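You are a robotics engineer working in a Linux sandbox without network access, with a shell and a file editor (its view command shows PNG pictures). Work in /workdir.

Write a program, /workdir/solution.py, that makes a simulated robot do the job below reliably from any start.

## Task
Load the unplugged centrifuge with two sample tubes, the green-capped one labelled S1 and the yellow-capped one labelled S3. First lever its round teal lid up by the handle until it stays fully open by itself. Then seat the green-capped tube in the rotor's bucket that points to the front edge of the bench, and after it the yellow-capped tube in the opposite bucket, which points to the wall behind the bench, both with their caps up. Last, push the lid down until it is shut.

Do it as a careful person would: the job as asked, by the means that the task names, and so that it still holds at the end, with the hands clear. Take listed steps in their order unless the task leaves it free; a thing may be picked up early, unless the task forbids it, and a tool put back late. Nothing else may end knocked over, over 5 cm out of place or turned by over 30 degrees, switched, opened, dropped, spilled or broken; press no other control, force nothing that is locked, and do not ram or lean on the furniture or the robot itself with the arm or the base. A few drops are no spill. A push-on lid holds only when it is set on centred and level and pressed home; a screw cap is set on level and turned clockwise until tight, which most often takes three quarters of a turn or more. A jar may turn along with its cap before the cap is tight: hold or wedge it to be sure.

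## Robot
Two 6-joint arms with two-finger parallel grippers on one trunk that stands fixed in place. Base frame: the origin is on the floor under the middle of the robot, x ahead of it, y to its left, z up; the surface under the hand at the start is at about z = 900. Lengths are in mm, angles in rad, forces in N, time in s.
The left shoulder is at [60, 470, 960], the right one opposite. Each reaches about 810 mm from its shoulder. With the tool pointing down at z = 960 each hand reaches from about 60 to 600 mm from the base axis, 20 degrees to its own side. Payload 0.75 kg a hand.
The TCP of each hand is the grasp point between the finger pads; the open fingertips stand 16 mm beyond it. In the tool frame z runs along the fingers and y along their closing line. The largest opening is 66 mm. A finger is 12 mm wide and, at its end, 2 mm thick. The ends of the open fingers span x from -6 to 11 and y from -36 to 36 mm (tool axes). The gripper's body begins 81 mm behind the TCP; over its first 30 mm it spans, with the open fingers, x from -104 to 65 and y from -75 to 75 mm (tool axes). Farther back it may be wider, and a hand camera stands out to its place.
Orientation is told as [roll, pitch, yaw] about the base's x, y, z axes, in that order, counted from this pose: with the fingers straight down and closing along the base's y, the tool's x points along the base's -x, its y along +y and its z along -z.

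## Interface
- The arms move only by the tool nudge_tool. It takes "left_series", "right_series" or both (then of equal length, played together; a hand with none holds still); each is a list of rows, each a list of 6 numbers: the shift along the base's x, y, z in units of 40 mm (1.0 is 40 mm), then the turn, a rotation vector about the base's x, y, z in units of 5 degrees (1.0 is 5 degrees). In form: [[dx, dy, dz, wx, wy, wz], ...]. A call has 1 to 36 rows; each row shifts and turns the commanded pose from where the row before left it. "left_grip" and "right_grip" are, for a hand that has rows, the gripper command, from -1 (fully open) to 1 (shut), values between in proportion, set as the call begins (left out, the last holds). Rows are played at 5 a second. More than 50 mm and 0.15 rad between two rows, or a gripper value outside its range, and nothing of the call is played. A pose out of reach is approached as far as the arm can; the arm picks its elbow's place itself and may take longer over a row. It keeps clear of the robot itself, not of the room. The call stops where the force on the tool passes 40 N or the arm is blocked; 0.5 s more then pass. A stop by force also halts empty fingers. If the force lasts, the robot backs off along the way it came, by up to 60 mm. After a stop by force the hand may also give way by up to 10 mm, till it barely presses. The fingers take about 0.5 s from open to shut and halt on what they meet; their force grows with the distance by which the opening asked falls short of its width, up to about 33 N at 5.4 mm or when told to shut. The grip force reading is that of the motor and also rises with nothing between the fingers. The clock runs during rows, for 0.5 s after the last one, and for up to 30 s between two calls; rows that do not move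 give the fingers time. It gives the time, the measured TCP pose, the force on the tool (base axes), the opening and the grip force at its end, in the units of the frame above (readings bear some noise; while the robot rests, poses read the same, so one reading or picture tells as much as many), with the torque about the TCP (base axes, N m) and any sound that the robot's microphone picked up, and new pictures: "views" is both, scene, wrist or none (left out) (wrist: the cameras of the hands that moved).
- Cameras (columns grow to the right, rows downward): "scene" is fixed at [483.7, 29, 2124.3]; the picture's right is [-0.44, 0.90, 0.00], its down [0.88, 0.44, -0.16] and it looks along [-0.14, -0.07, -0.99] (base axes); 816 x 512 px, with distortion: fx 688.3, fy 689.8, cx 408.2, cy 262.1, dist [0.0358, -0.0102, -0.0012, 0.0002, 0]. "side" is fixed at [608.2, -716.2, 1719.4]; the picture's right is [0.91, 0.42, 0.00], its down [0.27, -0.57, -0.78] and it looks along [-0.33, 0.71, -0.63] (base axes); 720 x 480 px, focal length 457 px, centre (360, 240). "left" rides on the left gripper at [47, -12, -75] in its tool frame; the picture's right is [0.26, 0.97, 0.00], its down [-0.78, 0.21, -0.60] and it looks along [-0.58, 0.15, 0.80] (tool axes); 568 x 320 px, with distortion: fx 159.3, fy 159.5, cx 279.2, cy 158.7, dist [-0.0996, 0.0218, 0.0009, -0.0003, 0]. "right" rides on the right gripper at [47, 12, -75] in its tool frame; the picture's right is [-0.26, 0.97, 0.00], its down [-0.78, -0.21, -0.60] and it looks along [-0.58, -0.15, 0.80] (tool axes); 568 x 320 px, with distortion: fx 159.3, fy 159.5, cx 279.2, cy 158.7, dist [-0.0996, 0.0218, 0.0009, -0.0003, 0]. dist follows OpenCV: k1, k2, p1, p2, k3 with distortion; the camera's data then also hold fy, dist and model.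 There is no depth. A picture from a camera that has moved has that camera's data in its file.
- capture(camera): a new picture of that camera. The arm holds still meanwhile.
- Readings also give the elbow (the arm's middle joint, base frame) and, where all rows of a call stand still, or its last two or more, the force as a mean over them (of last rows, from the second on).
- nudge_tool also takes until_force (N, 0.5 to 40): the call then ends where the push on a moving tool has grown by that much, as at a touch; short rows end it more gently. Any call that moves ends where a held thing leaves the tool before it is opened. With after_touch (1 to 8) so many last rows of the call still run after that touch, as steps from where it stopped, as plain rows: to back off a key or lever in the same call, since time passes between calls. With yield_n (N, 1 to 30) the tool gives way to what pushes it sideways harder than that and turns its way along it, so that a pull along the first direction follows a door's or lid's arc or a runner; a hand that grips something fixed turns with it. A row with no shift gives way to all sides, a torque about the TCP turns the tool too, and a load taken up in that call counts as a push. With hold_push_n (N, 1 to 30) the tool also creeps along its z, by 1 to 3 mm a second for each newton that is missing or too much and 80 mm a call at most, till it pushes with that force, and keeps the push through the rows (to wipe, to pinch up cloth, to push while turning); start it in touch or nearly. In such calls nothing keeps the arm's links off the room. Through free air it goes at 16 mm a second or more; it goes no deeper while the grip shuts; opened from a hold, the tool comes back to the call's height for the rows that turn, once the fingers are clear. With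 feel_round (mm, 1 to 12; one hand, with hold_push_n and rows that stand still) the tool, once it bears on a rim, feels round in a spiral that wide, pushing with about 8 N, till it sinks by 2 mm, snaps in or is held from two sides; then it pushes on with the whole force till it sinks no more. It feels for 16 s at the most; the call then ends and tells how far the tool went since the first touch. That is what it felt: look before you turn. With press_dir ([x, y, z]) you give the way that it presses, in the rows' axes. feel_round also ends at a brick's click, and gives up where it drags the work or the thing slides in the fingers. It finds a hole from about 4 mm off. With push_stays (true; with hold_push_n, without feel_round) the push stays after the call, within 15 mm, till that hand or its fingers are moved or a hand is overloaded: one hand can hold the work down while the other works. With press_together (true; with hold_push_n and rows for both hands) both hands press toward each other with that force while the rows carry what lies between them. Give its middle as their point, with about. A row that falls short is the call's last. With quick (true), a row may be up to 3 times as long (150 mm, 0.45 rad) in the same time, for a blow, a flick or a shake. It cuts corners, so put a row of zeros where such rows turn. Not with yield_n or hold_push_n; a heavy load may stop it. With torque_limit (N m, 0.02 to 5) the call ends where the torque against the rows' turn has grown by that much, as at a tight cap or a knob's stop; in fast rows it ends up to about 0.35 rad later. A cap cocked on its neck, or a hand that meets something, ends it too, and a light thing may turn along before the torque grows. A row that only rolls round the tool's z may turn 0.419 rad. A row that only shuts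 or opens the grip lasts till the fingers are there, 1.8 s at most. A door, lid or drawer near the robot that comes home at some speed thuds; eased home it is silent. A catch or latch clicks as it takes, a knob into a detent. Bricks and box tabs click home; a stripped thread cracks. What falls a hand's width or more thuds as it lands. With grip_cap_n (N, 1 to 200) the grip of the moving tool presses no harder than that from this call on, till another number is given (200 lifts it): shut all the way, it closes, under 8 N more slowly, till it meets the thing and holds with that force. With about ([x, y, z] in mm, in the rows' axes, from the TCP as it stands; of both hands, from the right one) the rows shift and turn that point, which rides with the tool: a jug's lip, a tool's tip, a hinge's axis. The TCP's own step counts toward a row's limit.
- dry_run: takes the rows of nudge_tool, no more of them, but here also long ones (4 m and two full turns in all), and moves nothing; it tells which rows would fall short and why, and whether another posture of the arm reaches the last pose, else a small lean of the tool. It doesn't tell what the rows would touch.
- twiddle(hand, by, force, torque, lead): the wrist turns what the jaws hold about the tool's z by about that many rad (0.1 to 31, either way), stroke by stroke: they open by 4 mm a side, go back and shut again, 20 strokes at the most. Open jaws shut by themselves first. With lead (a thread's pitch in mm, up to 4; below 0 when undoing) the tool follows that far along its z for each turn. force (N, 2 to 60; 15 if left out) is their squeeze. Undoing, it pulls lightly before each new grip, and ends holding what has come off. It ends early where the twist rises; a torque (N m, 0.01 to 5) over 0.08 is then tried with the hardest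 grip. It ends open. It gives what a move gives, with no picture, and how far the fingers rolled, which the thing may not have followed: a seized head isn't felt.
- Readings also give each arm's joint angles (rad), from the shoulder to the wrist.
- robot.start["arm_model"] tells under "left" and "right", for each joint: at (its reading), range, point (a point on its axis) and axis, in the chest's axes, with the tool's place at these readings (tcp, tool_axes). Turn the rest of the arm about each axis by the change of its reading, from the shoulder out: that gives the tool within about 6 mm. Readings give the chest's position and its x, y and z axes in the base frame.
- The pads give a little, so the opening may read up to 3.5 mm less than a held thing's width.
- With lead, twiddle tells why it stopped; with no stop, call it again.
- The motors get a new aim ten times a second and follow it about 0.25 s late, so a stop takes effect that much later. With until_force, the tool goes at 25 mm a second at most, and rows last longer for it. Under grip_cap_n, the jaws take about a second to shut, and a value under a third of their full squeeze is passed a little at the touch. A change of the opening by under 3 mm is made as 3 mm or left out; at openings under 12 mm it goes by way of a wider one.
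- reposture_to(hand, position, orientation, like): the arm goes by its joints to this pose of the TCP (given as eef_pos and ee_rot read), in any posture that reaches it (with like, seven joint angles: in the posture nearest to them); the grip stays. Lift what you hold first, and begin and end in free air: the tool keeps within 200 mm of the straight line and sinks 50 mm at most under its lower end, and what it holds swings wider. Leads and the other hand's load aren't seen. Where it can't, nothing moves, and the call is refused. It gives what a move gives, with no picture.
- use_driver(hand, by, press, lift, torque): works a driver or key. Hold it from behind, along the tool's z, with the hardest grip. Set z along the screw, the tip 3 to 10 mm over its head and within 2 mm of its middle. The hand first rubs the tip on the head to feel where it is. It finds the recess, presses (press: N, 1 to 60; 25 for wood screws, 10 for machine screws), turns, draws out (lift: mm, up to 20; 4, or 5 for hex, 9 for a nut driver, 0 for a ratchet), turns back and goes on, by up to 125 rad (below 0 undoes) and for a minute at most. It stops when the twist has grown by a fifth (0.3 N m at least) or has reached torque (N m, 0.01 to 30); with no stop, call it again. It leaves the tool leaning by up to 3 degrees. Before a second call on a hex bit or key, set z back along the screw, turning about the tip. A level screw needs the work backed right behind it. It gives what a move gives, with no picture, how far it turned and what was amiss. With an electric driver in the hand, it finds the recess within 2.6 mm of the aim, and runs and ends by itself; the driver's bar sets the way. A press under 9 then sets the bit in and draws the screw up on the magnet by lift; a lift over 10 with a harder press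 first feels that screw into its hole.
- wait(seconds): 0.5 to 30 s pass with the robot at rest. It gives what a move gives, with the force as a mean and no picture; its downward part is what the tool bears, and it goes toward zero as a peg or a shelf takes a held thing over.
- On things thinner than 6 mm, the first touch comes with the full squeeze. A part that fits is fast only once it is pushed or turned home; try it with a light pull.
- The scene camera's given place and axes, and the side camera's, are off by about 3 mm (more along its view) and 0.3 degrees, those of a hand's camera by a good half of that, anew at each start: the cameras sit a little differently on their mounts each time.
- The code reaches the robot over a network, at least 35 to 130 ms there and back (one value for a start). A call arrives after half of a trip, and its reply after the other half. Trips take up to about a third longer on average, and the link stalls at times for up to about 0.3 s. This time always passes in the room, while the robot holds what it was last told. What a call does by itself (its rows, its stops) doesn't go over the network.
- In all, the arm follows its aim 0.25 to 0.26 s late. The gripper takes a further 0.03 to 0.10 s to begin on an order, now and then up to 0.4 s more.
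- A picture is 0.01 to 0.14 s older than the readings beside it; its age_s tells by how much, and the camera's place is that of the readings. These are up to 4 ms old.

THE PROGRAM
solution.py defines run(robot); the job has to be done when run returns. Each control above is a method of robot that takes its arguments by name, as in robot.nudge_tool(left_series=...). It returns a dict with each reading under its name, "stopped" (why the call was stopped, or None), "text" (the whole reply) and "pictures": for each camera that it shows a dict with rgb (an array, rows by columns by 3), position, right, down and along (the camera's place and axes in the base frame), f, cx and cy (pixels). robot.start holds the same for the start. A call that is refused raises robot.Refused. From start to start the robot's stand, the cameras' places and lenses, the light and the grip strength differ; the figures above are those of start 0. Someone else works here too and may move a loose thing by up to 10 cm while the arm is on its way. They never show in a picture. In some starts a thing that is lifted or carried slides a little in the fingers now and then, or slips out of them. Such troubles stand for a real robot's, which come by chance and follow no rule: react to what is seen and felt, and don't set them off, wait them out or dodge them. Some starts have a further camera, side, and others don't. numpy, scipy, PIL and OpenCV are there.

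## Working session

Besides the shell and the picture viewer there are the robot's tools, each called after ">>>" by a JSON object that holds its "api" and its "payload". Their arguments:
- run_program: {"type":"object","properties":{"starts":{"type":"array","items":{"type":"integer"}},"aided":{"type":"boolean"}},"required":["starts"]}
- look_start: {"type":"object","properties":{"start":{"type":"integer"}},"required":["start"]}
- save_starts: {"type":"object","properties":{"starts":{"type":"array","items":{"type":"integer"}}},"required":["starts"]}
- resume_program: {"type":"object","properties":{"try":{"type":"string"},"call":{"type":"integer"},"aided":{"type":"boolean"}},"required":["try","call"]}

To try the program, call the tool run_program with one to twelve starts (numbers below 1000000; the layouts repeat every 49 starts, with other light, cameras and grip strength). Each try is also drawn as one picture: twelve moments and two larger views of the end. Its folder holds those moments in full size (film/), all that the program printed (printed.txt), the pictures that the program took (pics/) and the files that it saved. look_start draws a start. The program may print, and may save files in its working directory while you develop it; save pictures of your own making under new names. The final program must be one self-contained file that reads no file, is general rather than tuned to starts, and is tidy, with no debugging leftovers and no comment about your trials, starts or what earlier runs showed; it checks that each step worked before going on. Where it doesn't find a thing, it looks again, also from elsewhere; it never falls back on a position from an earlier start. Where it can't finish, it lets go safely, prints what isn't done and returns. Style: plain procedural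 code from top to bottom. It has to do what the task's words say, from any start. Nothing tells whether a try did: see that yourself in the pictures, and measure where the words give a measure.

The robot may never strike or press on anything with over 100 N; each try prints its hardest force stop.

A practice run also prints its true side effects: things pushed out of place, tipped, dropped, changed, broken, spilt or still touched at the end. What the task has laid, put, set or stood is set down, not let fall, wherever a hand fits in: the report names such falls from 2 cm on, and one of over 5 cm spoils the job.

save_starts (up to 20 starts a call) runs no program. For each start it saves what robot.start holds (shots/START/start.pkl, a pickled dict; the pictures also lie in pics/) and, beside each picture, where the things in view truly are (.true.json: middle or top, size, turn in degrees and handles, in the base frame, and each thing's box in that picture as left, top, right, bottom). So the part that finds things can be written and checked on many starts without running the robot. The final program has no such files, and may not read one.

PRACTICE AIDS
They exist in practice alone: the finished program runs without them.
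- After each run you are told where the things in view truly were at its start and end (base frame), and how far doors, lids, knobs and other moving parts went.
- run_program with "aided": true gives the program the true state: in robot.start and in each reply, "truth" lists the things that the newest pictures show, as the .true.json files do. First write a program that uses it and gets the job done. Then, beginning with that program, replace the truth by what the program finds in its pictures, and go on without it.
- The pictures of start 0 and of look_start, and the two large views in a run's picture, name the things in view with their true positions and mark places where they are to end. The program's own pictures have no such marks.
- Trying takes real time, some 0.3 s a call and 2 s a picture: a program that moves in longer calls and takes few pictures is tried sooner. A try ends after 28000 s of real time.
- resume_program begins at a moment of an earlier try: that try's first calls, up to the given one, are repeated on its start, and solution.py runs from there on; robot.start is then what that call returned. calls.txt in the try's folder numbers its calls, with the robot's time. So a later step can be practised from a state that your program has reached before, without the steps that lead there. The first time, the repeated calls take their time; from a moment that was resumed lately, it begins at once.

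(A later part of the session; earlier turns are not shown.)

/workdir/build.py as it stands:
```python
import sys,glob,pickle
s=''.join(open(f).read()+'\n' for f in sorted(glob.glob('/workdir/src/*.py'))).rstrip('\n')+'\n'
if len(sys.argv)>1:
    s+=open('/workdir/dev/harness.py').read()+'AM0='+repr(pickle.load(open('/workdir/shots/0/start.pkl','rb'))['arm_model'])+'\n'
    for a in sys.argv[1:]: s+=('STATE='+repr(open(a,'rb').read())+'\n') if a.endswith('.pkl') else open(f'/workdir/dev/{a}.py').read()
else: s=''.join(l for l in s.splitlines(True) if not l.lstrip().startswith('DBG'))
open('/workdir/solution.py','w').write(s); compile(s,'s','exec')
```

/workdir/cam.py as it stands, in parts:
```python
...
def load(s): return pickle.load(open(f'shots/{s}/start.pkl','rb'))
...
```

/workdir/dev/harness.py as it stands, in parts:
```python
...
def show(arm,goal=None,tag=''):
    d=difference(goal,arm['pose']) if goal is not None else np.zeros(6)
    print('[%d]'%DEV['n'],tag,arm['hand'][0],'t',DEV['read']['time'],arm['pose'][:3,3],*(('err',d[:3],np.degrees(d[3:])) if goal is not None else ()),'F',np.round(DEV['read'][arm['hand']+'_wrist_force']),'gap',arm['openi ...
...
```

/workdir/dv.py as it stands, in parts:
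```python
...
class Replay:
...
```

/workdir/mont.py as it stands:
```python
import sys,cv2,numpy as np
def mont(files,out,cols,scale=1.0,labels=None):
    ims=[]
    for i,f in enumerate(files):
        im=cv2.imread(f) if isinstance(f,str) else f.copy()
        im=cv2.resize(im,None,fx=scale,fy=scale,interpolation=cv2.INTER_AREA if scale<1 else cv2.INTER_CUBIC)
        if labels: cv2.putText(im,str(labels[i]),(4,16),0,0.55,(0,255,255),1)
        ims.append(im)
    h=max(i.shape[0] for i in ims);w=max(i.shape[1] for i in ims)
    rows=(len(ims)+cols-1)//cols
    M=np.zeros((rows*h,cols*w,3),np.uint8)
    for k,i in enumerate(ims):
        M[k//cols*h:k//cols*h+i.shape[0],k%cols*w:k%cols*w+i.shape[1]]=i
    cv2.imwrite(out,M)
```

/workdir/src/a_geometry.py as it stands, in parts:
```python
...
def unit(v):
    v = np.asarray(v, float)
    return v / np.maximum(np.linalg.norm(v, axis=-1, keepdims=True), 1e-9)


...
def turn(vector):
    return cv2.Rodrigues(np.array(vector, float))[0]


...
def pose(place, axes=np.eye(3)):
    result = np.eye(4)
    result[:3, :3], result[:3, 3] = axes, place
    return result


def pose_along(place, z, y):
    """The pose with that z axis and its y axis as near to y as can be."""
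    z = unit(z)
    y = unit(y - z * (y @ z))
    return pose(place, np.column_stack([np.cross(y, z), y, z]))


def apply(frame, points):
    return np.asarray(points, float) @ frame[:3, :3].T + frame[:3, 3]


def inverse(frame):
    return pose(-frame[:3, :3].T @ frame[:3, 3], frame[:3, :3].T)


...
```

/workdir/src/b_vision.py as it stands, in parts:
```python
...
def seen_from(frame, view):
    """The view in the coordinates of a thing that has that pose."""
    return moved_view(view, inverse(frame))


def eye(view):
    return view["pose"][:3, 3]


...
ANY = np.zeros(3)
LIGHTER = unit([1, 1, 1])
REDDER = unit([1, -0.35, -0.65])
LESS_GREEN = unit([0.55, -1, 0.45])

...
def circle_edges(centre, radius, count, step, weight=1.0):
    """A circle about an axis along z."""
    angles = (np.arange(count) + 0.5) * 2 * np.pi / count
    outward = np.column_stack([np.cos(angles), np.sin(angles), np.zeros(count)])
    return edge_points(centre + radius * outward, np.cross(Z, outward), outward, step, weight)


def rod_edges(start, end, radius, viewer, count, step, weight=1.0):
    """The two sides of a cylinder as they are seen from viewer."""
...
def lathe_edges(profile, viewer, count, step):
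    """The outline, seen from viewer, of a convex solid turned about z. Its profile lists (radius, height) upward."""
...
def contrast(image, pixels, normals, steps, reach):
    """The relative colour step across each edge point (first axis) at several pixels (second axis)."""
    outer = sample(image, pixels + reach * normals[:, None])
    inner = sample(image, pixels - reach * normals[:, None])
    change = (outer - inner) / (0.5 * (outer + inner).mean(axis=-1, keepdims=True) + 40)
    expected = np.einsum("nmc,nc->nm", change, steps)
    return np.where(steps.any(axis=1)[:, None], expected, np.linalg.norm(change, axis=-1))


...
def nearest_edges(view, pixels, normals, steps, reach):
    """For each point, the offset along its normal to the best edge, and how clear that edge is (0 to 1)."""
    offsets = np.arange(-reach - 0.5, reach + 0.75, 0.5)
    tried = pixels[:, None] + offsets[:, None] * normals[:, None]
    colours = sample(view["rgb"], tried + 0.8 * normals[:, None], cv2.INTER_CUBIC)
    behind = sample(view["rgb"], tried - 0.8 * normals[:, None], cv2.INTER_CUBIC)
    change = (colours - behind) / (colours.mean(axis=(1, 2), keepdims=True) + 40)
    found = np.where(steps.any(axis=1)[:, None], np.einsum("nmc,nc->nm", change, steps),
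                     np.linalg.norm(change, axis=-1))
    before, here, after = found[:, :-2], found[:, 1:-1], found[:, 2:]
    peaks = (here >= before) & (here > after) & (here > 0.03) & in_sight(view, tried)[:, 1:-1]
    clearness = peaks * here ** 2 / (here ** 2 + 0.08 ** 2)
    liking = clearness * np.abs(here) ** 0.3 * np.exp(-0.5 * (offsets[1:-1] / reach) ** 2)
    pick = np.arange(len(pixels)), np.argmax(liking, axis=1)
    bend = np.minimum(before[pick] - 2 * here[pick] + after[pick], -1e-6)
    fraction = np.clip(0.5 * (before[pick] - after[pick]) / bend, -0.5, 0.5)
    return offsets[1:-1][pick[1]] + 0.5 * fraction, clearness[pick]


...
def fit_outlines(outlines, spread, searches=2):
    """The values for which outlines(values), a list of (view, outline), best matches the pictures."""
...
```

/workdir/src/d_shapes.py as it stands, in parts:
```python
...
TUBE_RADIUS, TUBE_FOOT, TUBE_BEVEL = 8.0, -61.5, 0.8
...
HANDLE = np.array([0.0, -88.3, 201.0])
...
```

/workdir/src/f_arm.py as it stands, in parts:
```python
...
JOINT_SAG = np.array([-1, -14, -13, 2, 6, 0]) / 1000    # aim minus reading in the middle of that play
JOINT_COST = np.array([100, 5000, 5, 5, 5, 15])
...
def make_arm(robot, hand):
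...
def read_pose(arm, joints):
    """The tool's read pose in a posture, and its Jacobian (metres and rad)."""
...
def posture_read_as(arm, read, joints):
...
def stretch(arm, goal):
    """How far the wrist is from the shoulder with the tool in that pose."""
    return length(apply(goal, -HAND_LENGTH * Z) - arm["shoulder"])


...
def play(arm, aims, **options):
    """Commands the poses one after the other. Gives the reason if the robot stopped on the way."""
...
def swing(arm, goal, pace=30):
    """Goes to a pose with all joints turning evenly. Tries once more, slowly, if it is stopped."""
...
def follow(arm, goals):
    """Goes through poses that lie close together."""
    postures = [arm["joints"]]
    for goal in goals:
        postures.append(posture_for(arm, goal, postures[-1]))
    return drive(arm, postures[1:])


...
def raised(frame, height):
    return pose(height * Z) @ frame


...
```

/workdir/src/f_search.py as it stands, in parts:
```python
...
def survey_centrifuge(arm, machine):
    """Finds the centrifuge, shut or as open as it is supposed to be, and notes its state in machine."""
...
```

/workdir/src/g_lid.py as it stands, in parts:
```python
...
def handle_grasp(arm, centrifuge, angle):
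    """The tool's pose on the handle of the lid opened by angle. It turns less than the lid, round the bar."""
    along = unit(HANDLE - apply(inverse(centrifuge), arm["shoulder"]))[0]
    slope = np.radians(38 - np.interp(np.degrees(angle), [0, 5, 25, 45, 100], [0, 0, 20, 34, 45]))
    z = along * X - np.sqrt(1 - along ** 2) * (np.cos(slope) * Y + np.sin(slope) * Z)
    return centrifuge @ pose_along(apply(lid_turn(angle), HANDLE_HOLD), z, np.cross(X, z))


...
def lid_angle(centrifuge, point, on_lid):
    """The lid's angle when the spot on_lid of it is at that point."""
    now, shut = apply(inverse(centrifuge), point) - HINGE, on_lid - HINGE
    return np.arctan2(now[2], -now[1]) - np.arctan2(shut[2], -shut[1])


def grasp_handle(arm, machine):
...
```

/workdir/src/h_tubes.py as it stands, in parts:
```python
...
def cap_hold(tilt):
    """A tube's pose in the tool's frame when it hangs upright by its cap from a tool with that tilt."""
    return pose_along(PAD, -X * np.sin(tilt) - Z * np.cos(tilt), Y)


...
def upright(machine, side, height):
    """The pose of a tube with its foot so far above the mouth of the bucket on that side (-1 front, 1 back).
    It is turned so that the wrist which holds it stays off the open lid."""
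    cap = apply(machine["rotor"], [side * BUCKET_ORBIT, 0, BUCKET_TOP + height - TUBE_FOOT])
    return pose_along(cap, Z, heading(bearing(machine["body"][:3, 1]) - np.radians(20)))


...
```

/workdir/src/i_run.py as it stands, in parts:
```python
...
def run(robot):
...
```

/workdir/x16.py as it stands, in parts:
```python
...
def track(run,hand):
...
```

View /workdir/m.png

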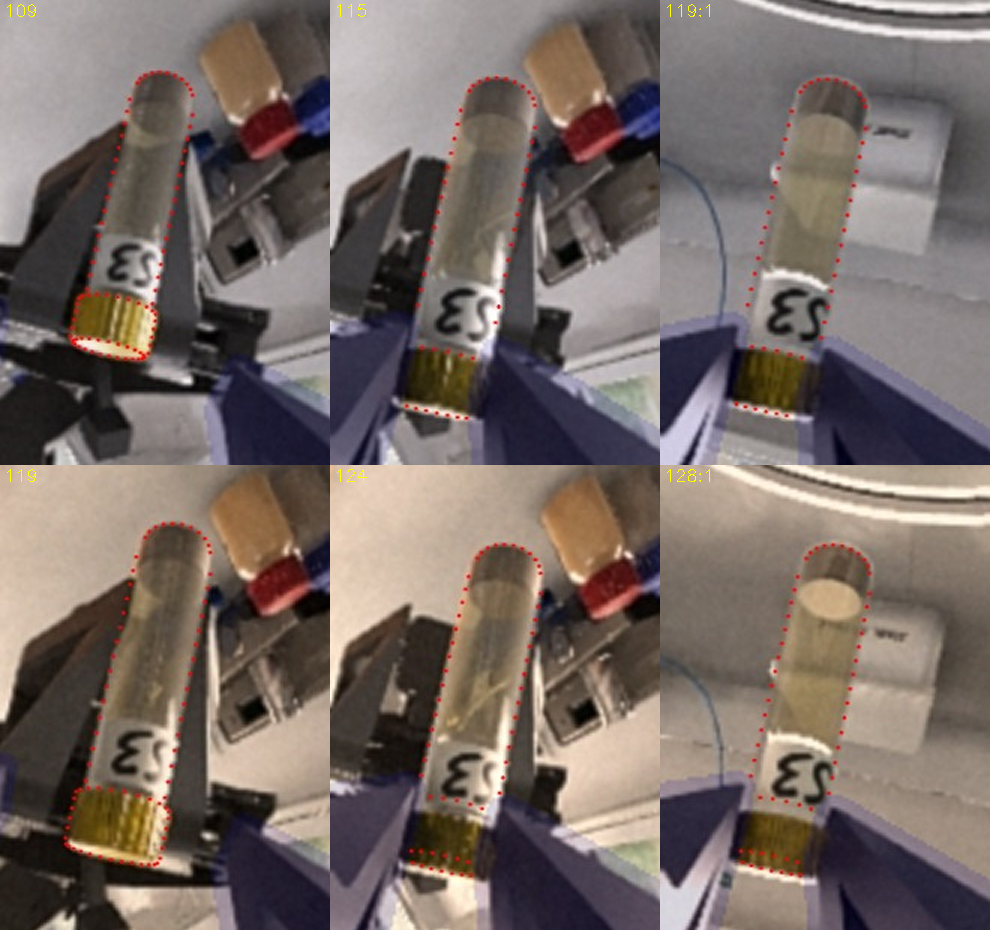

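```bash
cd /workdir && cp -r src src_v1 && python - <<'E'
s=open('src/b_vision.py').read()
s=s.replace('''LESS_GREEN = unit([0.55, -1, 0.45])''','''LESS = {"green": unit([0.8, -1, 0.2]), "yellow": unit([-0.45, -0.55, 1])}''')
s=s.replace("change = (outer - inner) / (0.5 * (outer + inner).mean(axis=-1, keepdims=True) + 40)","change = (outer - inner) / (0.5 * (outer + inner) + 40)")
s=s.replace("colours.mean(axis=(1, 2), keepdims=True) + 40","colours.mean(axis=1, keepdims=True) + 40")
open('src/b_vision.py','w').write(s)
E
cat > x23.py <<'E'
from dv import *
H=[h for h in pickle.load(open('held3.pkl','rb'))]
P=dict(liq=-53.6,lr=7.0,fw=1,lw=1,fstep=ANY,lstep=ANY,fr=7.2,cw=1,cr=9.5,tr=8.0,sw=1,top=5.0,low=-5.0,topr=8.7)
def tube_outline(view,colour):
    viewer=eye(view)
    cap=lathe_edges([(P['cr'],P['low']),(P['cr']-0.3,P['top'])],viewer,36,LESS[colour])
    top_seen=unit(viewer)[2]>0.2
    cap[:,12]*=P['cw']*((cap[:,2]<0)|(not top_seen))
    foot=lathe_edges([(P['fr'],TUBE_FOOT),(TUBE_RADIUS,0)],viewer,24,P['fstep'])[:24];foot[:,12]*=P['fw']
    liq=lathe_edges([(P['lr'],P['liq']),(P['lr'],0)],viewer,24,P['lstep'])[:24];liq[:,12]*=P['lw']*(liq[:,6:9]@unit(viewer*[1,1,0])>0.5)
    return view,np.vstack([cap,foot,liq,circle_edges(P['top']*Z,P['topr'],24,ANY,top_seen*P.get('tw',1)),rod_edges(-4*Z,4*Z,P['cr'],viewer,5,LESS[colour]),rod_edges(-8*Z,(TUBE_FOOT+4)*Z,P['tr'],viewer,16,ANY,P['sw'])])
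def fit(view,colour,guess,spread,searches):
    moved=lambda v:guess@pose(v[:3],turn([v[3],v[4],0]))
    f=fit_outlines(lambda v:[tube_outline(seen_from(moved(v),view),colour)],spread,searches)
    return moved(f['values']),f
last=None;F=[]
for h in H:
    h['colour']='green' if h['run']!=last else 'yellow';last=h['run']
    D=h['data'][1:4] if h['run']=='019_start10' else [d for d in h['data'][1:] if 'pose2' in d][:6]
    cap=np.mean([apply(inverse(d['pose2']),d['cap']) for d in D],0);mid=np.mean([apply(inverse(d['pose2']),d['mid']) for d in D],0)
    h['true']=pose_along(cap,cap-mid,Y);h['R']=D[0]['pose2'][:3,:3]
    for k,v in enumerate([h['first']]+[d['view'] for d in h['data'][:3]]):
        if k or h['run']!='019_start10': F.append((h,k,dict(v,rgb=v['rgb'].astype(np.float32))))
def err(h,T): return np.r_[h['R']@(T[:3,3]-h['true'][:3,3]),h['R']@(apply(T,-61.5*Z)-apply(h['true'],-61.5*Z))]
def test(tag,**kw):
    old=dict(P);P.update(kw)
    E=np.array([err(h,fit(v,h['colour'],h['true'],[2,2,2,.06,.1],0)[0]) for h,k,v in F]);K=np.array([k for _,k,_ in F])
    print(tag,'cap',E[:,[0,2]].mean(0).round(1),E[:,[0,2]].std(0).round(1),'foot',E[:,3:].mean(0).round(2),E[:,3:].std(0).round(2),'byk',[E[K==k,3].mean().round(1) for k in range(4)],[E[K==k,3].std().round(1) for k in range(4)],np.abs(E[:,3]).max().round(1))
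    P.clear();P.update(old);return E
if __name__=='__main__':
    test('base');test('noliq',lw=0);test('nofoot',fw=0,lw=2);test('lighter',fstep=LIGHTER);test('liqdark',lstep=-LIGHTER,lw=2);test('notop',tw=0);test('sides.3',sw=.3)
E
python x23.py | sed 's/np.float64//g' | tr -s ' '
```

```text
base cap [ 0.2 -0.2] [1.7 0.7] foot [ 0.3 -0.2 -0.2] [1. 0.5 0.7] byk [(0.7), (0.7), (0.1), (-0.2)] [(0.7), (1.1), (0.9), (0.8)] 2.7
noliq cap [ 0.1 -0.2] [1.7 0.8] foot [ 0.1 -0.1 -0.2] [1.1 0.5 0.7] byk [(0.8), (0.5), (-0.4), (-0.4)] [(0.7), (1.4), (0.8), (0.8)] 2.9
nofoot cap [ 0.4 -0.3] [1.7 0.8] foot [ 0.7 -0.2 -0.3] [1. 0.5 0.7] byk [(0.4), (0.9), (0.8), (0.6)] [(1.1), (0.7), (0.7), (1.1)] 3.6
lighter cap [ 0.4 -0.3] [1.5 0.7] foot [ 1.2 -0.3 -0.3] [0.8 0.5 0.7] byk [(0.8), (1.3), (1.6), (1.3)] [(0.6), (0.7), (0.7), (0.8)] 3.0
liqdark cap [ 0.4 -0.3] [1.7 0.7] foot [ 0.7 -0.2 -0.3] [0.8 0.4 0.7] byk [(0.7), (0.9), (0.7), (0.3)] [(0.6), (0.9), (0.7), (0.8)] 2.6
notop cap [ 0.9 -0.7] [1.6 0.8] foot [ 0.6 -0.2 -0.7] [0.8 0.5 0.8] byk [(0.6), (1.1), (0.5), (0.2)] [(0.7), (0.9), (0.8), (0.8)] 2.7
sides.3 cap [ 0.2 -0.2] [1.7 0.8] foot [ 0.3 -0.1 -0.2] [1. 0.5 0.7] byk [(0.8), (0.5), (0.0), (-0.3)] [(0.7), (1.1), (0.8), (0.8)] 2.8
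```

```bash
cd /workdir && cat > x24.py <<'E'
from x23 import *
P.update(fstep=LIGHTER,lstep=-LIGHTER,lw=2,fr=6.4)
test('a');test('liq',liq=-53.2);test('liq',liq=-52.8);test('fr6',fr=6.0,liq=-53.2)
P.update(liq=-53.2)
test('cw2',cw=2);test('sw2',sw=2);test('sw0',sw=0);test('tr',tr=7.8);test('tr',tr=8.2);test('cr',cr=9.3);test('cr',cr=9.7);test('topr',topr=9.1);test('tw2',tw=2);test('fw2',fw=2);test('lstep',lstep=unit([-1,-1,0]))
E=test('a')
for i in range(0,len(F)):
    if F[i][1]==1: print(F[i][0]['run'][4:],F[i][0]['colour'][0],'capx',E[i-1:i+3,0].round(1),'footx',E[i-1:i+3,3].round(1),'z',E[i-1:i+3,5].round(1))
E
python x24.py | sed 's/np.float64//g' | tr -s ' ' | tr -d '(),'
```

```text
a cap [ 0.5 -0.3] [1.7 0.7] foot [ 0.7 -0.3 -0.3] [0.8 0.5 0.7] byk [0.3 0.8 0.8 0.7] [0.8 0.7 0.7 0.8] 2.5
liq cap [ 0.1 -0.2] [1.5 0.7] foot [ 0.3 -0.2 -0.2] [0.7 0.5 0.7] byk [0.0 0.5 0.5 0.3] [0.7 0.7 0.7 0.8] 2.0
liq cap [-0.2 -0.1] [1.4 0.7] foot [-0.1 -0.2 -0.1] [0.6 0.5 0.7] byk [-0.3 0.1 0.1 -0.1] [0.6 0.6 0.6 0.7] 2.2
fr6 cap [ 0.3 -0.3] [1.6 0.8] foot [ 0.1 -0.2 -0.2] [0.7 0.5 0.7] byk [-0.2 0.3 0.3 0.2] [0.7 0.6 0.7 0.7] 1.9
cw2 cap [ 0.3 -0.3] [1.9 0.8] foot [ 0.3 -0.2 -0.3] [0.8 0.5 0.8] byk [0.1 0.5 0.5 0.3] [0.7 0.7 0.7 0.8] 2.2
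sw2 cap [ 0.1 -0.2] [1.5 0.7] foot [ 0.3 -0.2 -0.2] [0.7 0.5 0.7] byk [-0.1 0.6 0.5 0.4] [0.6 0.7 0.6 0.8] 2.1
sw0 cap [ 0. -0.2] [1.5 0.7] foot [ 0.3 -0.3 -0.2] [0.7 0.5 0.7] byk [0.2 0.3 0.4 0.2] [0.7 0.6 0.6 0.7] 2.1
tr cap [-0. -0.2] [1.6 0.8] foot [ 0.3 -0.2 -0.1] [0.8 0.4 0.7] byk [-0.1 0.4 0.5 0.3] [0.7 0.6 0.7 0.8] 2.0
tr cap [ 0.4 -0.3] [1.5 0.7] foot [ 0.4 -0.3 -0.3] [0.7 0.5 0.7] byk [0.2 0.5 0.5 0.4] [0.7 0.7 0.6 0.7] 2.2
cr cap [ 0. -0.2] [1.6 0.7] foot [ 0.3 -0.2 -0.2] [0.7 0.4 0.7] byk [0.0 0.5 0.5 0.3] [0.7 0.7 0.7 0.8] 2.1
cr cap [ 0.2 -0.2] [1.5 0.7] foot [ 0.3 -0.2 -0.2] [0.7 0.5 0.7] byk [0.0 0.5 0.4 0.3] [0.6 0.6 0.6 0.8] 2.1
topr cap [ 0.5 -0.4] [1.3 0.6] foot [ 0.4 -0.3 -0.4] [0.7 0.5 0.6] byk [0.1 0.5 0.5 0.4] [0.6 0.6 0.6 0.7] 2.0
tw2 cap [ 0.1 -0.2] [1.5 0.7] foot [ 0.3 -0.2 -0.2] [0.7 0.4 0.7] byk [0.0 0.4 0.5 0.3] [0.7 0.7 0.7 0.8] 2.0
fw2 cap [ 0.1 -0.2] [1.5 0.7] foot [ 0.4 -0.2 -0.2] [0.7 0.5 0.7] byk [-0.0 0.5 0.5 0.5] [0.7 0.7 0.7 0.8] 2.3
lstep cap [ 0.1 -0.2] [1.5 0.7] foot [ 0.3 -0.2 -0.2] [0.7 0.5 0.7] byk [0.0 0.5 0.5 0.3] [0.7 0.7 0.7 0.8] 2.0
a cap [ 0.1 -0.2] [1.5 0.7] foot [ 0.3 -0.2 -0.2] [0.7 0.5 0.7] byk [0.0 0.5 0.5 0.3] [0.7 0.7 0.7 0.8] 2.0
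start0 g capx [-0.7 -0.4 -0.6 -0.7] footx [-0.1 0.5 0.5 0.4] z [ 0.2 -0.1 -0.1 -0.1]
start0 y capx [-0.8 -0.9 -0.6 -0.8] footx [0. 0.2 0.5 0.1] z [0.4 0.4 0.3 0.3]
start1 g capx [-0.5 -0.3 -0.5 -0.4] footx [0.2 0.6 0.6 0.5] z [ 0.1 -0. -0. -0.1]
start1 y capx [-0.2 3.3 2.9 3. ] footx [0.6 1.7 1.7 1.9] z [-0.3 -1.6 -1.4 -1.6]
start10 g capx [ 3. -0.8 -0.5 -0.7] footx [1.9 0.5 0.8 0.6] z [-1.6 -0.2 -0.3 -0.2]
start11 g capx [-1.2 -0.6 -0.8 -0.7] footx [-0.6 -0.2 -0.2 -0.6] z [0.4 0.1 0.1 0. ]
start11 y capx [1.9 3.6 3.2 2.3] footx [1. 1.3 1.2 0.7] z [-1.2 -1.8 -1.6 -1.5]
start13 g capx [-1.8 -1. -1.4 -1.4] footx [0.1 0.7 0.4 0.2] z [0.8 0.3 0.4 0.3]
start13 y capx [-1.5 -1. -1.2 -1.2] footx [-0.6 -0. -0.2 -0.2] z [0.8 0.5 0.6 0.5]
start19 g capx [-0.4 -0.6 -0.6 -0.7] footx [-0. 0.3 0.3 0.3] z [0.1 0.2 0.1 0.1]
start19 y capx [-1. 3.5 2.2 3. ] footx [0.2 1.1 0.7 1. ] z [ 0.3 -1.2 -0.8 -1. ]
start2 g capx [-0.3 0.1 -0.1 -0.3] footx [-1.2 -0.7 -0.7 -1.2] z [ 0.2 -0.1 -0. 0. ]
start2 y capx [1.5 2.4 2.2 2.3] footx [1. 1.2 1.3 1.3] z [-1. -1.2 -1. -1.1]
start20 g capx [-0.4 -0.5 -0.7 -0.8] footx [-0.2 0.1 0.1 0. ] z [0.3 0.2 0.3 0.3]
start20 y capx [1.4 2. 1.6 1.4] footx [1.4 1.6 1.7 1. ] z [-1.2 -1.6 -1.5 -1.2]
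start20 y capx [1. 3.2 3.4 2.6] footx [0.3 0.8 1. 0.7] z [-0.6 -1.5 -1.6 -1.2]
start3 g capx [-1.3 -0.2 -1.1 -0.5] footx [-0.1 0.5 0.3 0.6] z [ 0.5 -0.1 0.2 -0. ]
start3 y capx [-1.3 -0.2 -0.5 -0.8] footx [-0.3 0.3 0.6 0.3] z [0.6 0. 0.1 0.1]
start3 y capx [-1.4 -0.3 -0.6 -1.6] footx [-0.8 -0.5 -0.2 -1.5] z [ 0.5 -0. -0. 0.6]
start36 g capx [-0.7 -0.9 -1.3 -1.2] footx [-0.8 -0.5 -0.8 -0.7] z [0.2 0.2 0.4 0.3]
start36 y capx [-1.5 3.1 3.1 2.9] footx [0.1 1.4 1.4 0.6] z [ 0.4 -1.4 -1.3 -1.2]
start4 g capx [-0.6 0.1 -0.5 -0.3] footx [-0. 0.4 0.2 0.2] z [ 0.3 -0.1 0. -0. ]
start4 y capx [-1.3 -0.8 -1. -1.1] footx [-0.4 -0.1 -0. -0.2] z [0.5 0.2 0.2 0.3]
start7 g capx [-0.8 -0.9 -0.8 -0.6] footx [0.2 0.4 0.4 0.4] z [ 0. 0.1 -0. -0.1]
start7 y capx [-0.3 -0.2 -0.1 -0.4] footx [-0.2 0.1 0. -0.1] z [0.2 0.1 0.1 0.2]
start8 g capx [-0.5 0.5 -0.2 -0.4] footx [-0.3 0.3 0.2 0.3] z [ 0.2 -0.4 -0.1 -0.1]
start8 y capx [3.1 3.3 1.8 2.9] footx [1.9 1.8 1.7 2. ] z [-1.4 -1.5 -0.9 -1.5]
start9 g capx [-0.1 -0.2 -0.5 -0.5] footx [-0. 0.2 0.1 0.1] z [0.1 0. 0.2 0.1]
start9 y capx [-1. -0.8 -1. -1.4] footx [-0.6 -0.4 -0.1 -0.3] z [0.4 0.2 0.3 0.5]
```

```bash
cd /workdir && sed -i "s/(P\['cr'\]-0.3,P\['top'\])/(P['cr'],P.get('up',4.2))/" x23.py && cat > x24.py <<'E'
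from x23 import *
P.update(fstep=LIGHTER,lstep=-LIGHTER,lw=2,fr=6.4,liq=-53.2)
G=np.array([h['true'][0,2]<-.7 for h,_,_ in F])
def t(tag,**k):
    E=test(tag+str(k),**k);print('     38:',E[~G].mean(0).round(1),E[~G].std(0).round(1),'52:',E[G].mean(0).round(1),E[G].std(0).round(1))
t('');t('',up=3.8);t('',up=4,topr=9.1,liq=-53,fr=6.2);t('',up=4,topr=9.3,liq=-53,fr=6.2);t('',up=4,topr=9.1,liq=-53,fr=6.2,sw=2);t('',up=4,topr=9.1,liq=-53,fr=6.2,lw=1.5,sw=.5)
E
python x24.py | sed 's/np.float64//g' | tr -s ' ' | tr -d '(),'
```

```text
{} cap [-0.2 -0.1] [0.9 0.5] foot [ 0.2 -0.2 -0.1] [0.6 0.5 0.5] byk [-0.0 0.4 0.4 0.2] [0.6 0.5 0.5 0.7] 1.8
 38: [-0.7 0.1 0.2 -0. -0.2 0.2] [0.4 0.3 0.2 0.5 0.4 0.2] 52: [ 0.8 -0.4 -0.7 0.9 -0.3 -0.7] [0.9 0.4 0.3 0.4 0.5 0.3]
{'up': 3.8} cap [-0.5 0. ] [0.7 0.4] foot [ 0.2 -0.2 -0. ] [0.6 0.4 0.4] byk [-0.1 0.3 0.3 0.1] [0.5 0.5 0.5 0.6] 1.5
 38: [-0.7 0.1 0.2 -0. -0.2 0.2] [0.4 0.3 0.2 0.5 0.4 0.2] 52: [ 0.1 -0.2 -0.4 0.7 -0.2 -0.4] [0.9 0.4 0.3 0.4 0.5 0.2]
{'up': 4 'topr': 9.1 'liq': -53 'fr': 6.2} cap [-0.1 -0.2] [0.6 0.3] foot [ 0. -0.2 -0.2] [0.5 0.5 0.3] byk [-0.2 0.2 0.2 -0.0] [0.5 0.5 0.5 0.6] 1.8
 38: [-0.3 0.2 -0. -0.2 -0.2 -0. ] [0.4 0.4 0.2 0.5 0.5 0.2] 52: [ 0.3 -0.3 -0.5 0.5 -0.2 -0.5] [0.8 0.4 0.3 0.4 0.5 0.2]
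{'up': 4 'topr': 9.3 'liq': -53 'fr': 6.2} cap [ 0.1 -0.3] [0.6 0.3] foot [ 0.1 -0.2 -0.3] [0.5 0.4 0.3] byk [-0.2 0.2 0.2 -0.0] [0.5 0.4 0.4 0.6] 1.8
 38: [-0. 0.2 -0.1 -0.1 -0.2 -0.1] [0.4 0.4 0.2 0.5 0.4 0.2] 52: [ 0.4 -0.3 -0.5 0.5 -0.2 -0.6] [0.8 0.4 0.3 0.4 0.5 0.2]
{'up': 4 'topr': 9.1 'liq': -53 'fr': 6.2 'sw': 2} cap [-0. -0.2] [0.7 0.4] foot [ 0.1 -0.2 -0.2] [0.6 0.5 0.4] byk [-0.3 0.2 0.2 0.1] [0.5 0.5 0.4 0.7] 1.8
 38: [-0.2 0.2 -0. -0.1 -0.2 -0. ] [0.6 0.5 0.3 0.5 0.5 0.3] 52: [ 0.3 -0.3 -0.5 0.5 -0.2 -0.5] [0.9 0.4 0.3 0.4 0.5 0.3]
{'up': 4 'topr': 9.1 'liq': -53 'fr': 6.2 'lw': 1.5 'sw': 0.5} cap [-0.1 -0.2] [0.6 0.3] foot [ 0. -0.2 -0.2] [0.5 0.4 0.3] byk [-0.2 0.1 0.2 0.0] [0.5 0.5 0.5 0.5] 1.4
 38: [-0.3 0.1 -0. -0.2 -0.2 -0. ] [0.4 0.3 0.2 0.4 0.4 0.2] 52: [ 0.4 -0.2 -0.5 0.5 -0.2 -0.6] [0.8 0.3 0.3 0.4 0.5 0.2]
```

```bash
cd /workdir && cat > x25.py <<'E'
import re,glob,numpy as np,sys
P=[]
for f in sorted(glob.glob(f'runs/{sys.argv[1]}_*/printed.txt')):
    R=[(int(n),np.array(a.split(),float),np.array(b.split(),float)) for n,a,b in re.findall(r'\[(\d+)\] foot \[([^\]]*)\] seen \[([^\]]*)\]',open(f).read())]
    for (n,a,s0),(m,b,s) in zip(R,R[1:]):
        if 'start3/' in f and 122<n<176 or 'start10/' in f and n>65 or 'start20/' in f and 132<n<190 or 'start2/' in f and n>120: continue
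        if m==n+2 and 1<a[2]<25 and np.abs(s).sum()>0: P.append(np.r_[a,b])
P=np.array(P);u=np.array([.72,-.69]);w=np.array([.69,.72])
for nm,d in(('radial',u),('side',w),('x',[1,0]),('y',[0,1])):
    a,b=P[:,:2]@d,P[:,3:5]@d;print(nm,len(a),'sd',a.std().round(2),b.std().round(2),'fit',np.polyfit(a,b,1).round(2))
    k=P[:,2]<8;print('   close',k.sum(),a[k].std().round(2),b[k].std().round(2),np.polyfit(a[k],b[k],1).round(2))
k=P[:,2]>8;print(P[k,5].mean(),P[k,5].std());k=P[:,5]<-2;print(P[k,5].mean(),P[k,5].std())
E
python x25.py "01[89]"
```

```text
radial 84 sd 1.02 0.98 fit [-0.14 -0.08]
   close 53 1.11 1.01 [-0.24 -0.23]
side 84 sd 1.28 0.96 fit [0.21 0.01]
   close 53 0.98 0.85 [-0.02 -0.14]
x 84 sd 1.26 0.95 fit [ 0.04 -0.05]
   close 53 1.02 0.94 [-0.25 -0.23]
y 84 sd 1.06 0.99 fit [0.12 0.06]
   close 53 1.08 0.93 [-0.05  0.06]
2.6709677419354843 2.2717328256679923
-6.778260869565218 2.650177438151302
```

```bash
cd /workdir && cp src/b_vision.py /tmp/b_new.py && cp src_v1/b_vision.py src/ && cat > dev/p6.py <<'E'
VERB=False
def main(robot):
    L=make_arm(robot,'left');M={};survey_centrifuge(L,M)
    G=raised(upright(M,-1,10)@inverse(cap_hold(.66)),90);swing(L,G);foot=apply(cap_hold(.66),-61.5*Z)
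    q0=posture_read_as(L,L['command'],L['joints']);J=read_pose(L,q0)[1];S=1000*J[:3]+np.cross(J[3:].T,L['pose'][:3,:3]@foot).T
    dq=np.linalg.lstsq(np.vstack([S,30*J[3:],np.diag(JOINT_COST)]),np.r_[-Z,np.zeros(9)],rcond=None)[0]
    p0=apply(L['read'],foot)
    for rep in range(4):
        out=[]
        for d in(6,12,14,16,18,24,24,24,12,0):
            play(L,[read_pose(L,q0+dq*d)[0]]);out.append(apply(L['read'],foot)-p0+d*Z)
        print('rep',rep);print(np.array(out).T)
    grasp_handle(L,M);L['sag']=JOINT_SAG.copy()
    for a in np.arange(0,.6,.06):
        follow(L,[handle_grasp(L,M['body'],a+b) for b in(.02,.04,.06)]);la=lid_angle(M['body'],L['pose'][:3,3],HANDLE)
        show(L,handle_grasp(L,M['body'],la),'aim %.1f lid %.1f str %d'%(np.degrees(a+.06),np.degrees(la),stretch(L,L['pose'])))
E
python build.py p6; cp /tmp/b_new.py src/b_vision.py
```

```text
(no output)
```

>>> {"api": "run_program", "payload": {"starts": [20], "aided": true}}

```text
start 20: the program ran to its end; ended at 78 s after 60 calls; force stops 3, the hardest at 40 N; side effects: centrifuge lid is still touched; picture: runs/020_start20/film.png
truly, at the start (base frame, mm): centrifuge lid middle [540.0, 51.0, 1063.0], turned to -0.0 degrees (shut 0.0, open 100.0); sample tube middle [522.0, -200.0, 938.0], turned -90.0 degrees; sample tube middle [522.0, -320.0, 938.0], turned -90.0 degrees; notebook cover middle [490.0, 500.0, 912.0], turned to -0.0 degrees (shut 0.0, open 175.0); notebook middle [490.0, 500.0, 905.0], turned -90.0 degrees; tube cap middle [493.0, -320.0, 938.0], turned -90.0 degrees; bench centrifuge cord middle [557.0, 328.0, 911.0]; tube cap middle [493.0, -200.0, 938.0], turned -90.0 degrees; tube stand middle [540.0, -260.0, 915.0], turned -90.0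 degrees; marker pen middle [650.0, 500.0, 909.0], turned -90.0 degrees
truly, at the end (base frame, mm): centrifuge lid middle [540.0, 72.0, 1129.0], turned to 30.1 degrees (shut 0.0, open 100.0); sample tube middle [522.0, -200.0, 938.0], turned -90.0 degrees; sample tube middle [522.0, -320.0, 938.0], turned -90.0 degrees; centrifuge rotor middle [540.0, 50.0, 994.0], turned to 0.0 degrees (shut 0.0, open 360.0); bench centrifuge middle [540.0, 52.0, 976.0], turned 0.0 degrees; centrifuge mains switch middle [635.0, -84.0, 941.0], turned to -12.0 degrees (shut -12.0, open 12.0); tube cap middle [493.0, -320.0, 938.0], turned -90.0 degrees; tube cap middle [493.0, -200.0, 938.0], turned -90.0 degrees; tube stand middle [540.0, -260.0, 915.0], turned -90.0 degrees; bench centrifuge cord middle [557.0, 328.0, 911.0]
truly, parts that move: centrifuge lid turns from 0 (shut) to 100 (open) degrees: -0 at the start, -0 to 30.1 on the way, 30.1 at the end; notebook cover turns from 0 (shut) to 175 (open) degrees: -0 at the start, -0 to -0 on the way, -0 at the end; centrifuge rotor turns from 0 (shut) to 360 (open) degrees: -0 at the start, -0 to -0 on the way, 0 at the end; centrifuge mains switch turns from -12 (shut) to 12 (open) degrees: -12 at the start, -12 to -12 on the way, -12 at the end
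```

```bash
cd /workdir && grep . runs/020_start20/printed.txt | cut -c1-200
```

```text
rep 0
[[-0.4 -1.  -0.   0.1 -1.5 -2.4 -2.7 -2.7 -1.2 -2. ]
 [-0.1  0.  -0.9 -0.4  1.4  2.   2.3  2.3  0.9  1.6]
 [ 2.6  2.8  0.3  2.8 15.1 19.3 21.7 21.8 12.  17.3]]
rep 1
[[ 0.2  0.1  0.3  0.  -0.9 -2.  -1.9 -1.8 -1.4 -0.8]
 [-0.3 -0.2  1.5  1.1  2.3  2.8  2.7  2.8  2.   2.5]
 [ 2.2  3.9  7.5  8.5 12.  15.1 15.4 16.  15.1 15.5]]
rep 2
[[-0.5 -1.  -0.  -0.9 -0.1 -2.5 -2.5 -2.5 -1.1 -1.1]
 [ 1.6  1.8  0.5  0.9  0.3  2.7  2.7  2.7  1.7  1.5]
 [16.9 18.9 14.5 12.4  9.6 20.6 20.7 20.8 16.2 14.5]]
rep 3
[[-1.6 -0.2 -0.7  0.4 -0.7  0.2  0.2  0.  -2.5 -2.2]
 [ 1.4  0.5  1.4 -0.   2.8  1.6  1.5  1.5  1.4  2.3]
 [22.6 10.5 14.8  8.6 17.  10.5 10.4 10.3 14.6 20. ]]
[51] aim 3.4 lid 0.6 str 568 l t 65.9 [ 519.5  -44.1 1103.4] err [-0.9 -0.7  0.1] [0.4 1.1 0.6] F [ -4.   4. -13.] gap 7.8 q [0.87, 0.55, 0.98, -0.27, 0.53, 1.37]
[52] aim 6.9 lid 0.7 str 567 l t 67.3 [ 519.6  -44.1 1104. ] err [-0.8 -0.8  0.2] [-0.1  1.5  0.2] F [ 21. -29.   3.] gap 7.8 q [0.87, 0.55, 0.98, -0.25, 0.53, 1.35]
  [53] t=68.3 stopped in row 3 (left hand): the force on the tool passed its limit at 40 N (the readings are from after the stop); the commanded pose is now the measured one 
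[53] aim 10.3 lid 0.9 str 566 l t 68.3 [ 519.7  -43.7 1104.7] err [-0.8 -0.6  0.1] [-1.   1.6  0.2] F [ -8.  12. -10.] gap 7.8 q [0.87, 0.55, 0.99, -0.24, 0.51, 1.35]
  [54] t=69.5 stopped in row 4 (left hand): the force on the tool passed its limit at 40 N (the readings are from after the stop); the commanded pose is now the measured one 
[54] aim 13.8 lid 4.2 str 563 l t 69.5 [ 519.9  -40.5 1117.2] err [-0.5 -0.4  0.1] [-4.7  2.3 -0.1] F [-9. 11. -7.] gap 7.8 q [0.85, 0.52, 1.02, -0.16, 0.47, 1.33]
  [55] t=70.6 stopped in row 3 (left hand): the force on the tool passed its limit at 40 N (the readings are from after the stop); the commanded pose is now the measured one 
[55] aim 17.2 lid 7.9 str 559 l t 70.6 [ 520.2  -36.1 1131.3] err [-0.3 -0.3  0.1] [-4.5  1.5 -0. ] F [-8. 11. -6.] gap 7.6 q [0.84, 0.49, 1.04, -0.15, 0.42, 1.33]
[56] aim 20.6 lid 14.9 str 553 l t 72.2 [ 520.3  -25.8 1156.8] err [-0.2 -0.6  0.3] [-4.1  2.1 -0.8] F [ 24. -29.   3.] gap 7.6 q [0.81, 0.44, 1.09, 0.02, 0.35, 1.24]
[57] aim 24.1 lid 18.5 str 548 l t 73.5 [ 520.6  -19.  1169.8] err [ 0.1 -0.6  0.3] [-3.7  1.6 -0.6] F [ 24. -29.   4.] gap 7.6 q [0.8, 0.41, 1.13, 0.09, 0.3, 1.21]
[58] aim 27.5 lid 22.1 str 545 l t 74.9 [ 521.1  -11.5 1181.7] err [ 0.5 -0.5  0.3] [-2.9  1.9 -0.6] F [ 24. -25.   3.] gap 7.6 q [0.79, 0.38, 1.15, 0.18, 0.28, 1.15]
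[59] aim 30.9 lid 27.1 str 540 l t 76.3 [ 521.2    0.4 1197.7] err [ 0.6 -0.2  0.2] [-1.7  1.2 -0.4] F [ 26. -25.   5.] gap 7.6 q [0.77, 0.34, 1.19, 0.31, 0.24, 1.06]
[60] aim 34.4 lid 30.4 str 537 l t 77.7 [ 521.2    8.3 1207.8] err [ 0.6 -0.6  0.5] [-1.5  1.2 -0.6] F [ 23. -19.   2.] gap 7.6 q [0.75, 0.32, 1.21, 0.43, 0.22, 0.95]
real 126 calls 60
```

```bash
cd /workdir && cp src_v1/b_vision.py src/ && cat > x26.py <<'E'
from x16 import *
np.set_printoptions(precision=1,suppress=True,linewidth=200,sign=' ')
for run in('020_start20','018_start0','018_start1','019_start4'):
    T=track(run,'left');R=Replay(run);arm=make_arm(R,'left')
    for e in T:
        rep=R.log[e['n']][3];e['tau']=-read_pose(arm,e['Q'])[1].T@np.r_[rep['left_wrist_force'],rep['left_wrist_torque']]
    if run[:3]=='020':
        for e in T:
            if 6<e['n']<14 or e['n']>46: print(e['n'],((e['A']-e['raw'])*1e3).round(),e['tau'].round(2).tolist())
    else:
        print(run,'K',[np.polyfit([(e['A']-e['raw'])[j] for e in T],[e['tau'][j] for e in T],1)[0].round() for j in range(6)],np.percentile([e['tau'] for e in T],[10,90],axis=0).round(2).tolist())
        for e in T:
            if 5<e['gap']<11: print(e['n'],((e['A']-e['raw'])*1e3).round(),e['tau'].round(2).tolist())
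E
python x26.py | sed 's/np.float64//g' | tr -s ' ' | tr -d ','; cp /tmp/b_new.py src/b_vision.py
```

```text
7 [ -5. -1. -34. 5. 16. -8.] [-0.33 0.08 0.14 0.0 0.15 0.03]
8 [ -5. -1. -23. 5. 9. -8.] [1.7 -2.88 -4.87 -0.02 -5.07 -0.04]
9 [ -5. -2. -11. 7. 2. -8.] [1.92 -2.95 -5.25 0.02 -5.59 -0.04]
10 [-5. -2. -9. 7. 2. -8.] [1.37 -3.16 -5.0 -0.16 -5.08 -0.04]
11 [ -5. -4. -40. 5. 19. -9.] [-0.19 -1.69 -1.92 -0.2 -1.65 -0.02]
12 [ -4. 1. -30. 3. 11. -9.] [0.56 -2.55 -3.99 -0.16 -4.3 -0.01]
13 [ -5. -6. -68. 5. 34. -11.] [-2.27 2.33 4.98 -0.27 5.61 0.02]
48 [ -2. -2. -12. 12. -5. -14.] [0.59 0.74 -3.23 -0.17 -2.44 -0.07]
49 [-11. -6. -6. 41. -13. -44.] [0.7 -0.49 -4.64 -0.13 -3.1 0.02]
50 [ -9. -7. 1. 27. -21. -35.] [-1.41 4.35 3.97 -0.11 -1.82 -0.04]
51 [ -9. -43. -19. 25. 0. -37.] [-0.16 -7.92 -6.44 -0.4 -2.4 -0.01]
52 [-13. -63. -6. 25. -8. -25.] [-2.66 -3.61 3.82 -0.12 3.58 0.09]
53 [ 0. 1. -2. 0. -0. -1.] [1.32 -4.11 -5.38 -0.21 -2.65 -0.1]
54 [-0. 0. -2. 1. 0. -0.] [0.8 -1.85 -3.81 -0.09 -2.0 -0.06]
55 [-1. 2. -1. 1. -1. -2.] [1.12 -1.61 -3.52 -0.06 -1.77 -0.06]
56 [-13. -71. 24. -12. -31. 11.] [-1.8 -5.78 2.95 -0.24 2.51 -0.04]
57 [-15. -70. 25. 22. -30. -18.] [-1.49 -5.51 3.25 -0.24 2.4 -0.07]
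58 [-17. -72. 32. 44. -35. -44.] [-0.34 -6.0 2.32 -0.1 1.76 -0.05]
59 [-14. -59. 19. 47. -15. -47.] [0.04 -5.86 2.85 -0.1 1.87 -0.04]
60 [-15. -62. 26. 78. -22. -75.] [1.32 -6.43 1.24 -0.06 1.27 -0.08]
018_start0 K [(-39.0) (115.0) (292.0) (-1.0) (36.0) (0.0)] [[-0.73 -4.02 -5.63 -0.59 -3.33 -0.08] [1.4 2.82 3.79 0.34 1.88 0.09]]
9 [ -8. -6. -3. 36. -16. -39.] [0.96 2.52 -1.58 -0.1 -1.27 -0.11]
10 [ -19. -49. 10. 163. 1. -168.] [0.51 -4.88 3.91 0.02 1.77 0.07]
11 [-20. -38. 11. 57. 24. -63.] [-0.37 -3.94 2.61 -0.31 0.97 0.04]
12 [-14. -30. -1. 27. 24. -26.] [0.71 -4.72 0.75 -0.19 1.86 0.03]
14 [-17. -33. 0. 25. 27. -22.] [1.35 -4.94 1.25 -0.25 1.82 0.13]
16 [ -7. -23. -10. 11. 28. -15.] [1.96 -5.1 -3.45 0.73 1.27 -0.04]
018_start1 K [(61.0) (141.0) (192.0) (-4.0) (8.0) (-1.0)] [[-1.13 -3.22 -5.28 -0.26 -4.11 -0.06] [1.04 3.65 4.76 0.22 2.18 0.09]]
13 [-20. -60. 12. 68. -10. -74.] [-0.1 -4.99 2.88 0.0 1.9 0.16]
14 [-21. -39. 24. 56. 14. -60.] [-1.44 -1.57 3.55 -0.54 1.38 0.08]
15 [ 0. -23. 17. 13. 20. -19.] [1.44 -1.38 3.4 -1.06 2.28 0.04]
17 [ -5. -5. 21. 13. 26. -24.] [1.01 2.1 5.18 -1.59 1.63 0.05]
19 [ -5. 4. 21. 14. 27. -25.] [0.7 3.91 5.53 -1.49 1.01 0.23]
21 [-3. -1. -7. 3. 13. -1.] [1.01 1.34 -0.02 -0.06 -0.43 0.13]
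019_start4 K [(33.0) (117.0) (271.0) (-1.0) (-13.0) (-0.0)] [[-0.93 -2.97 -4.35 -0.39 -2.24 -0.07] [0.96 2.84 3.84 0.31 1.69 0.08]]
13 [ -14. -54. -5. 115. 12. -115.] [-0.3 -6.19 -0.46 -0.05 -0.03 -0.07]
14 [-19. -40. 5. 38. 23. -36.] [0.32 -4.25 1.39 -0.19 1.21 0.02]
15 [-15. -3. 4. 23. 27. -25.] [-1.51 0.23 1.41 -0.41 0.1 0.0]
17 [-12. -3. 6. 27. 24. -23.] [-1.88 -0.06 1.08 -0.27 -0.0 -0.05]
19 [-13. -2. 7. 26. 26. -26.] [-1.7 -0.66 0.46 -0.24 0.15 -0.09]
21 [ -3. 1. -8. 10. 16. -13.] [0.38 0.01 -2.52 0.9 -0.55 -0.04]
```

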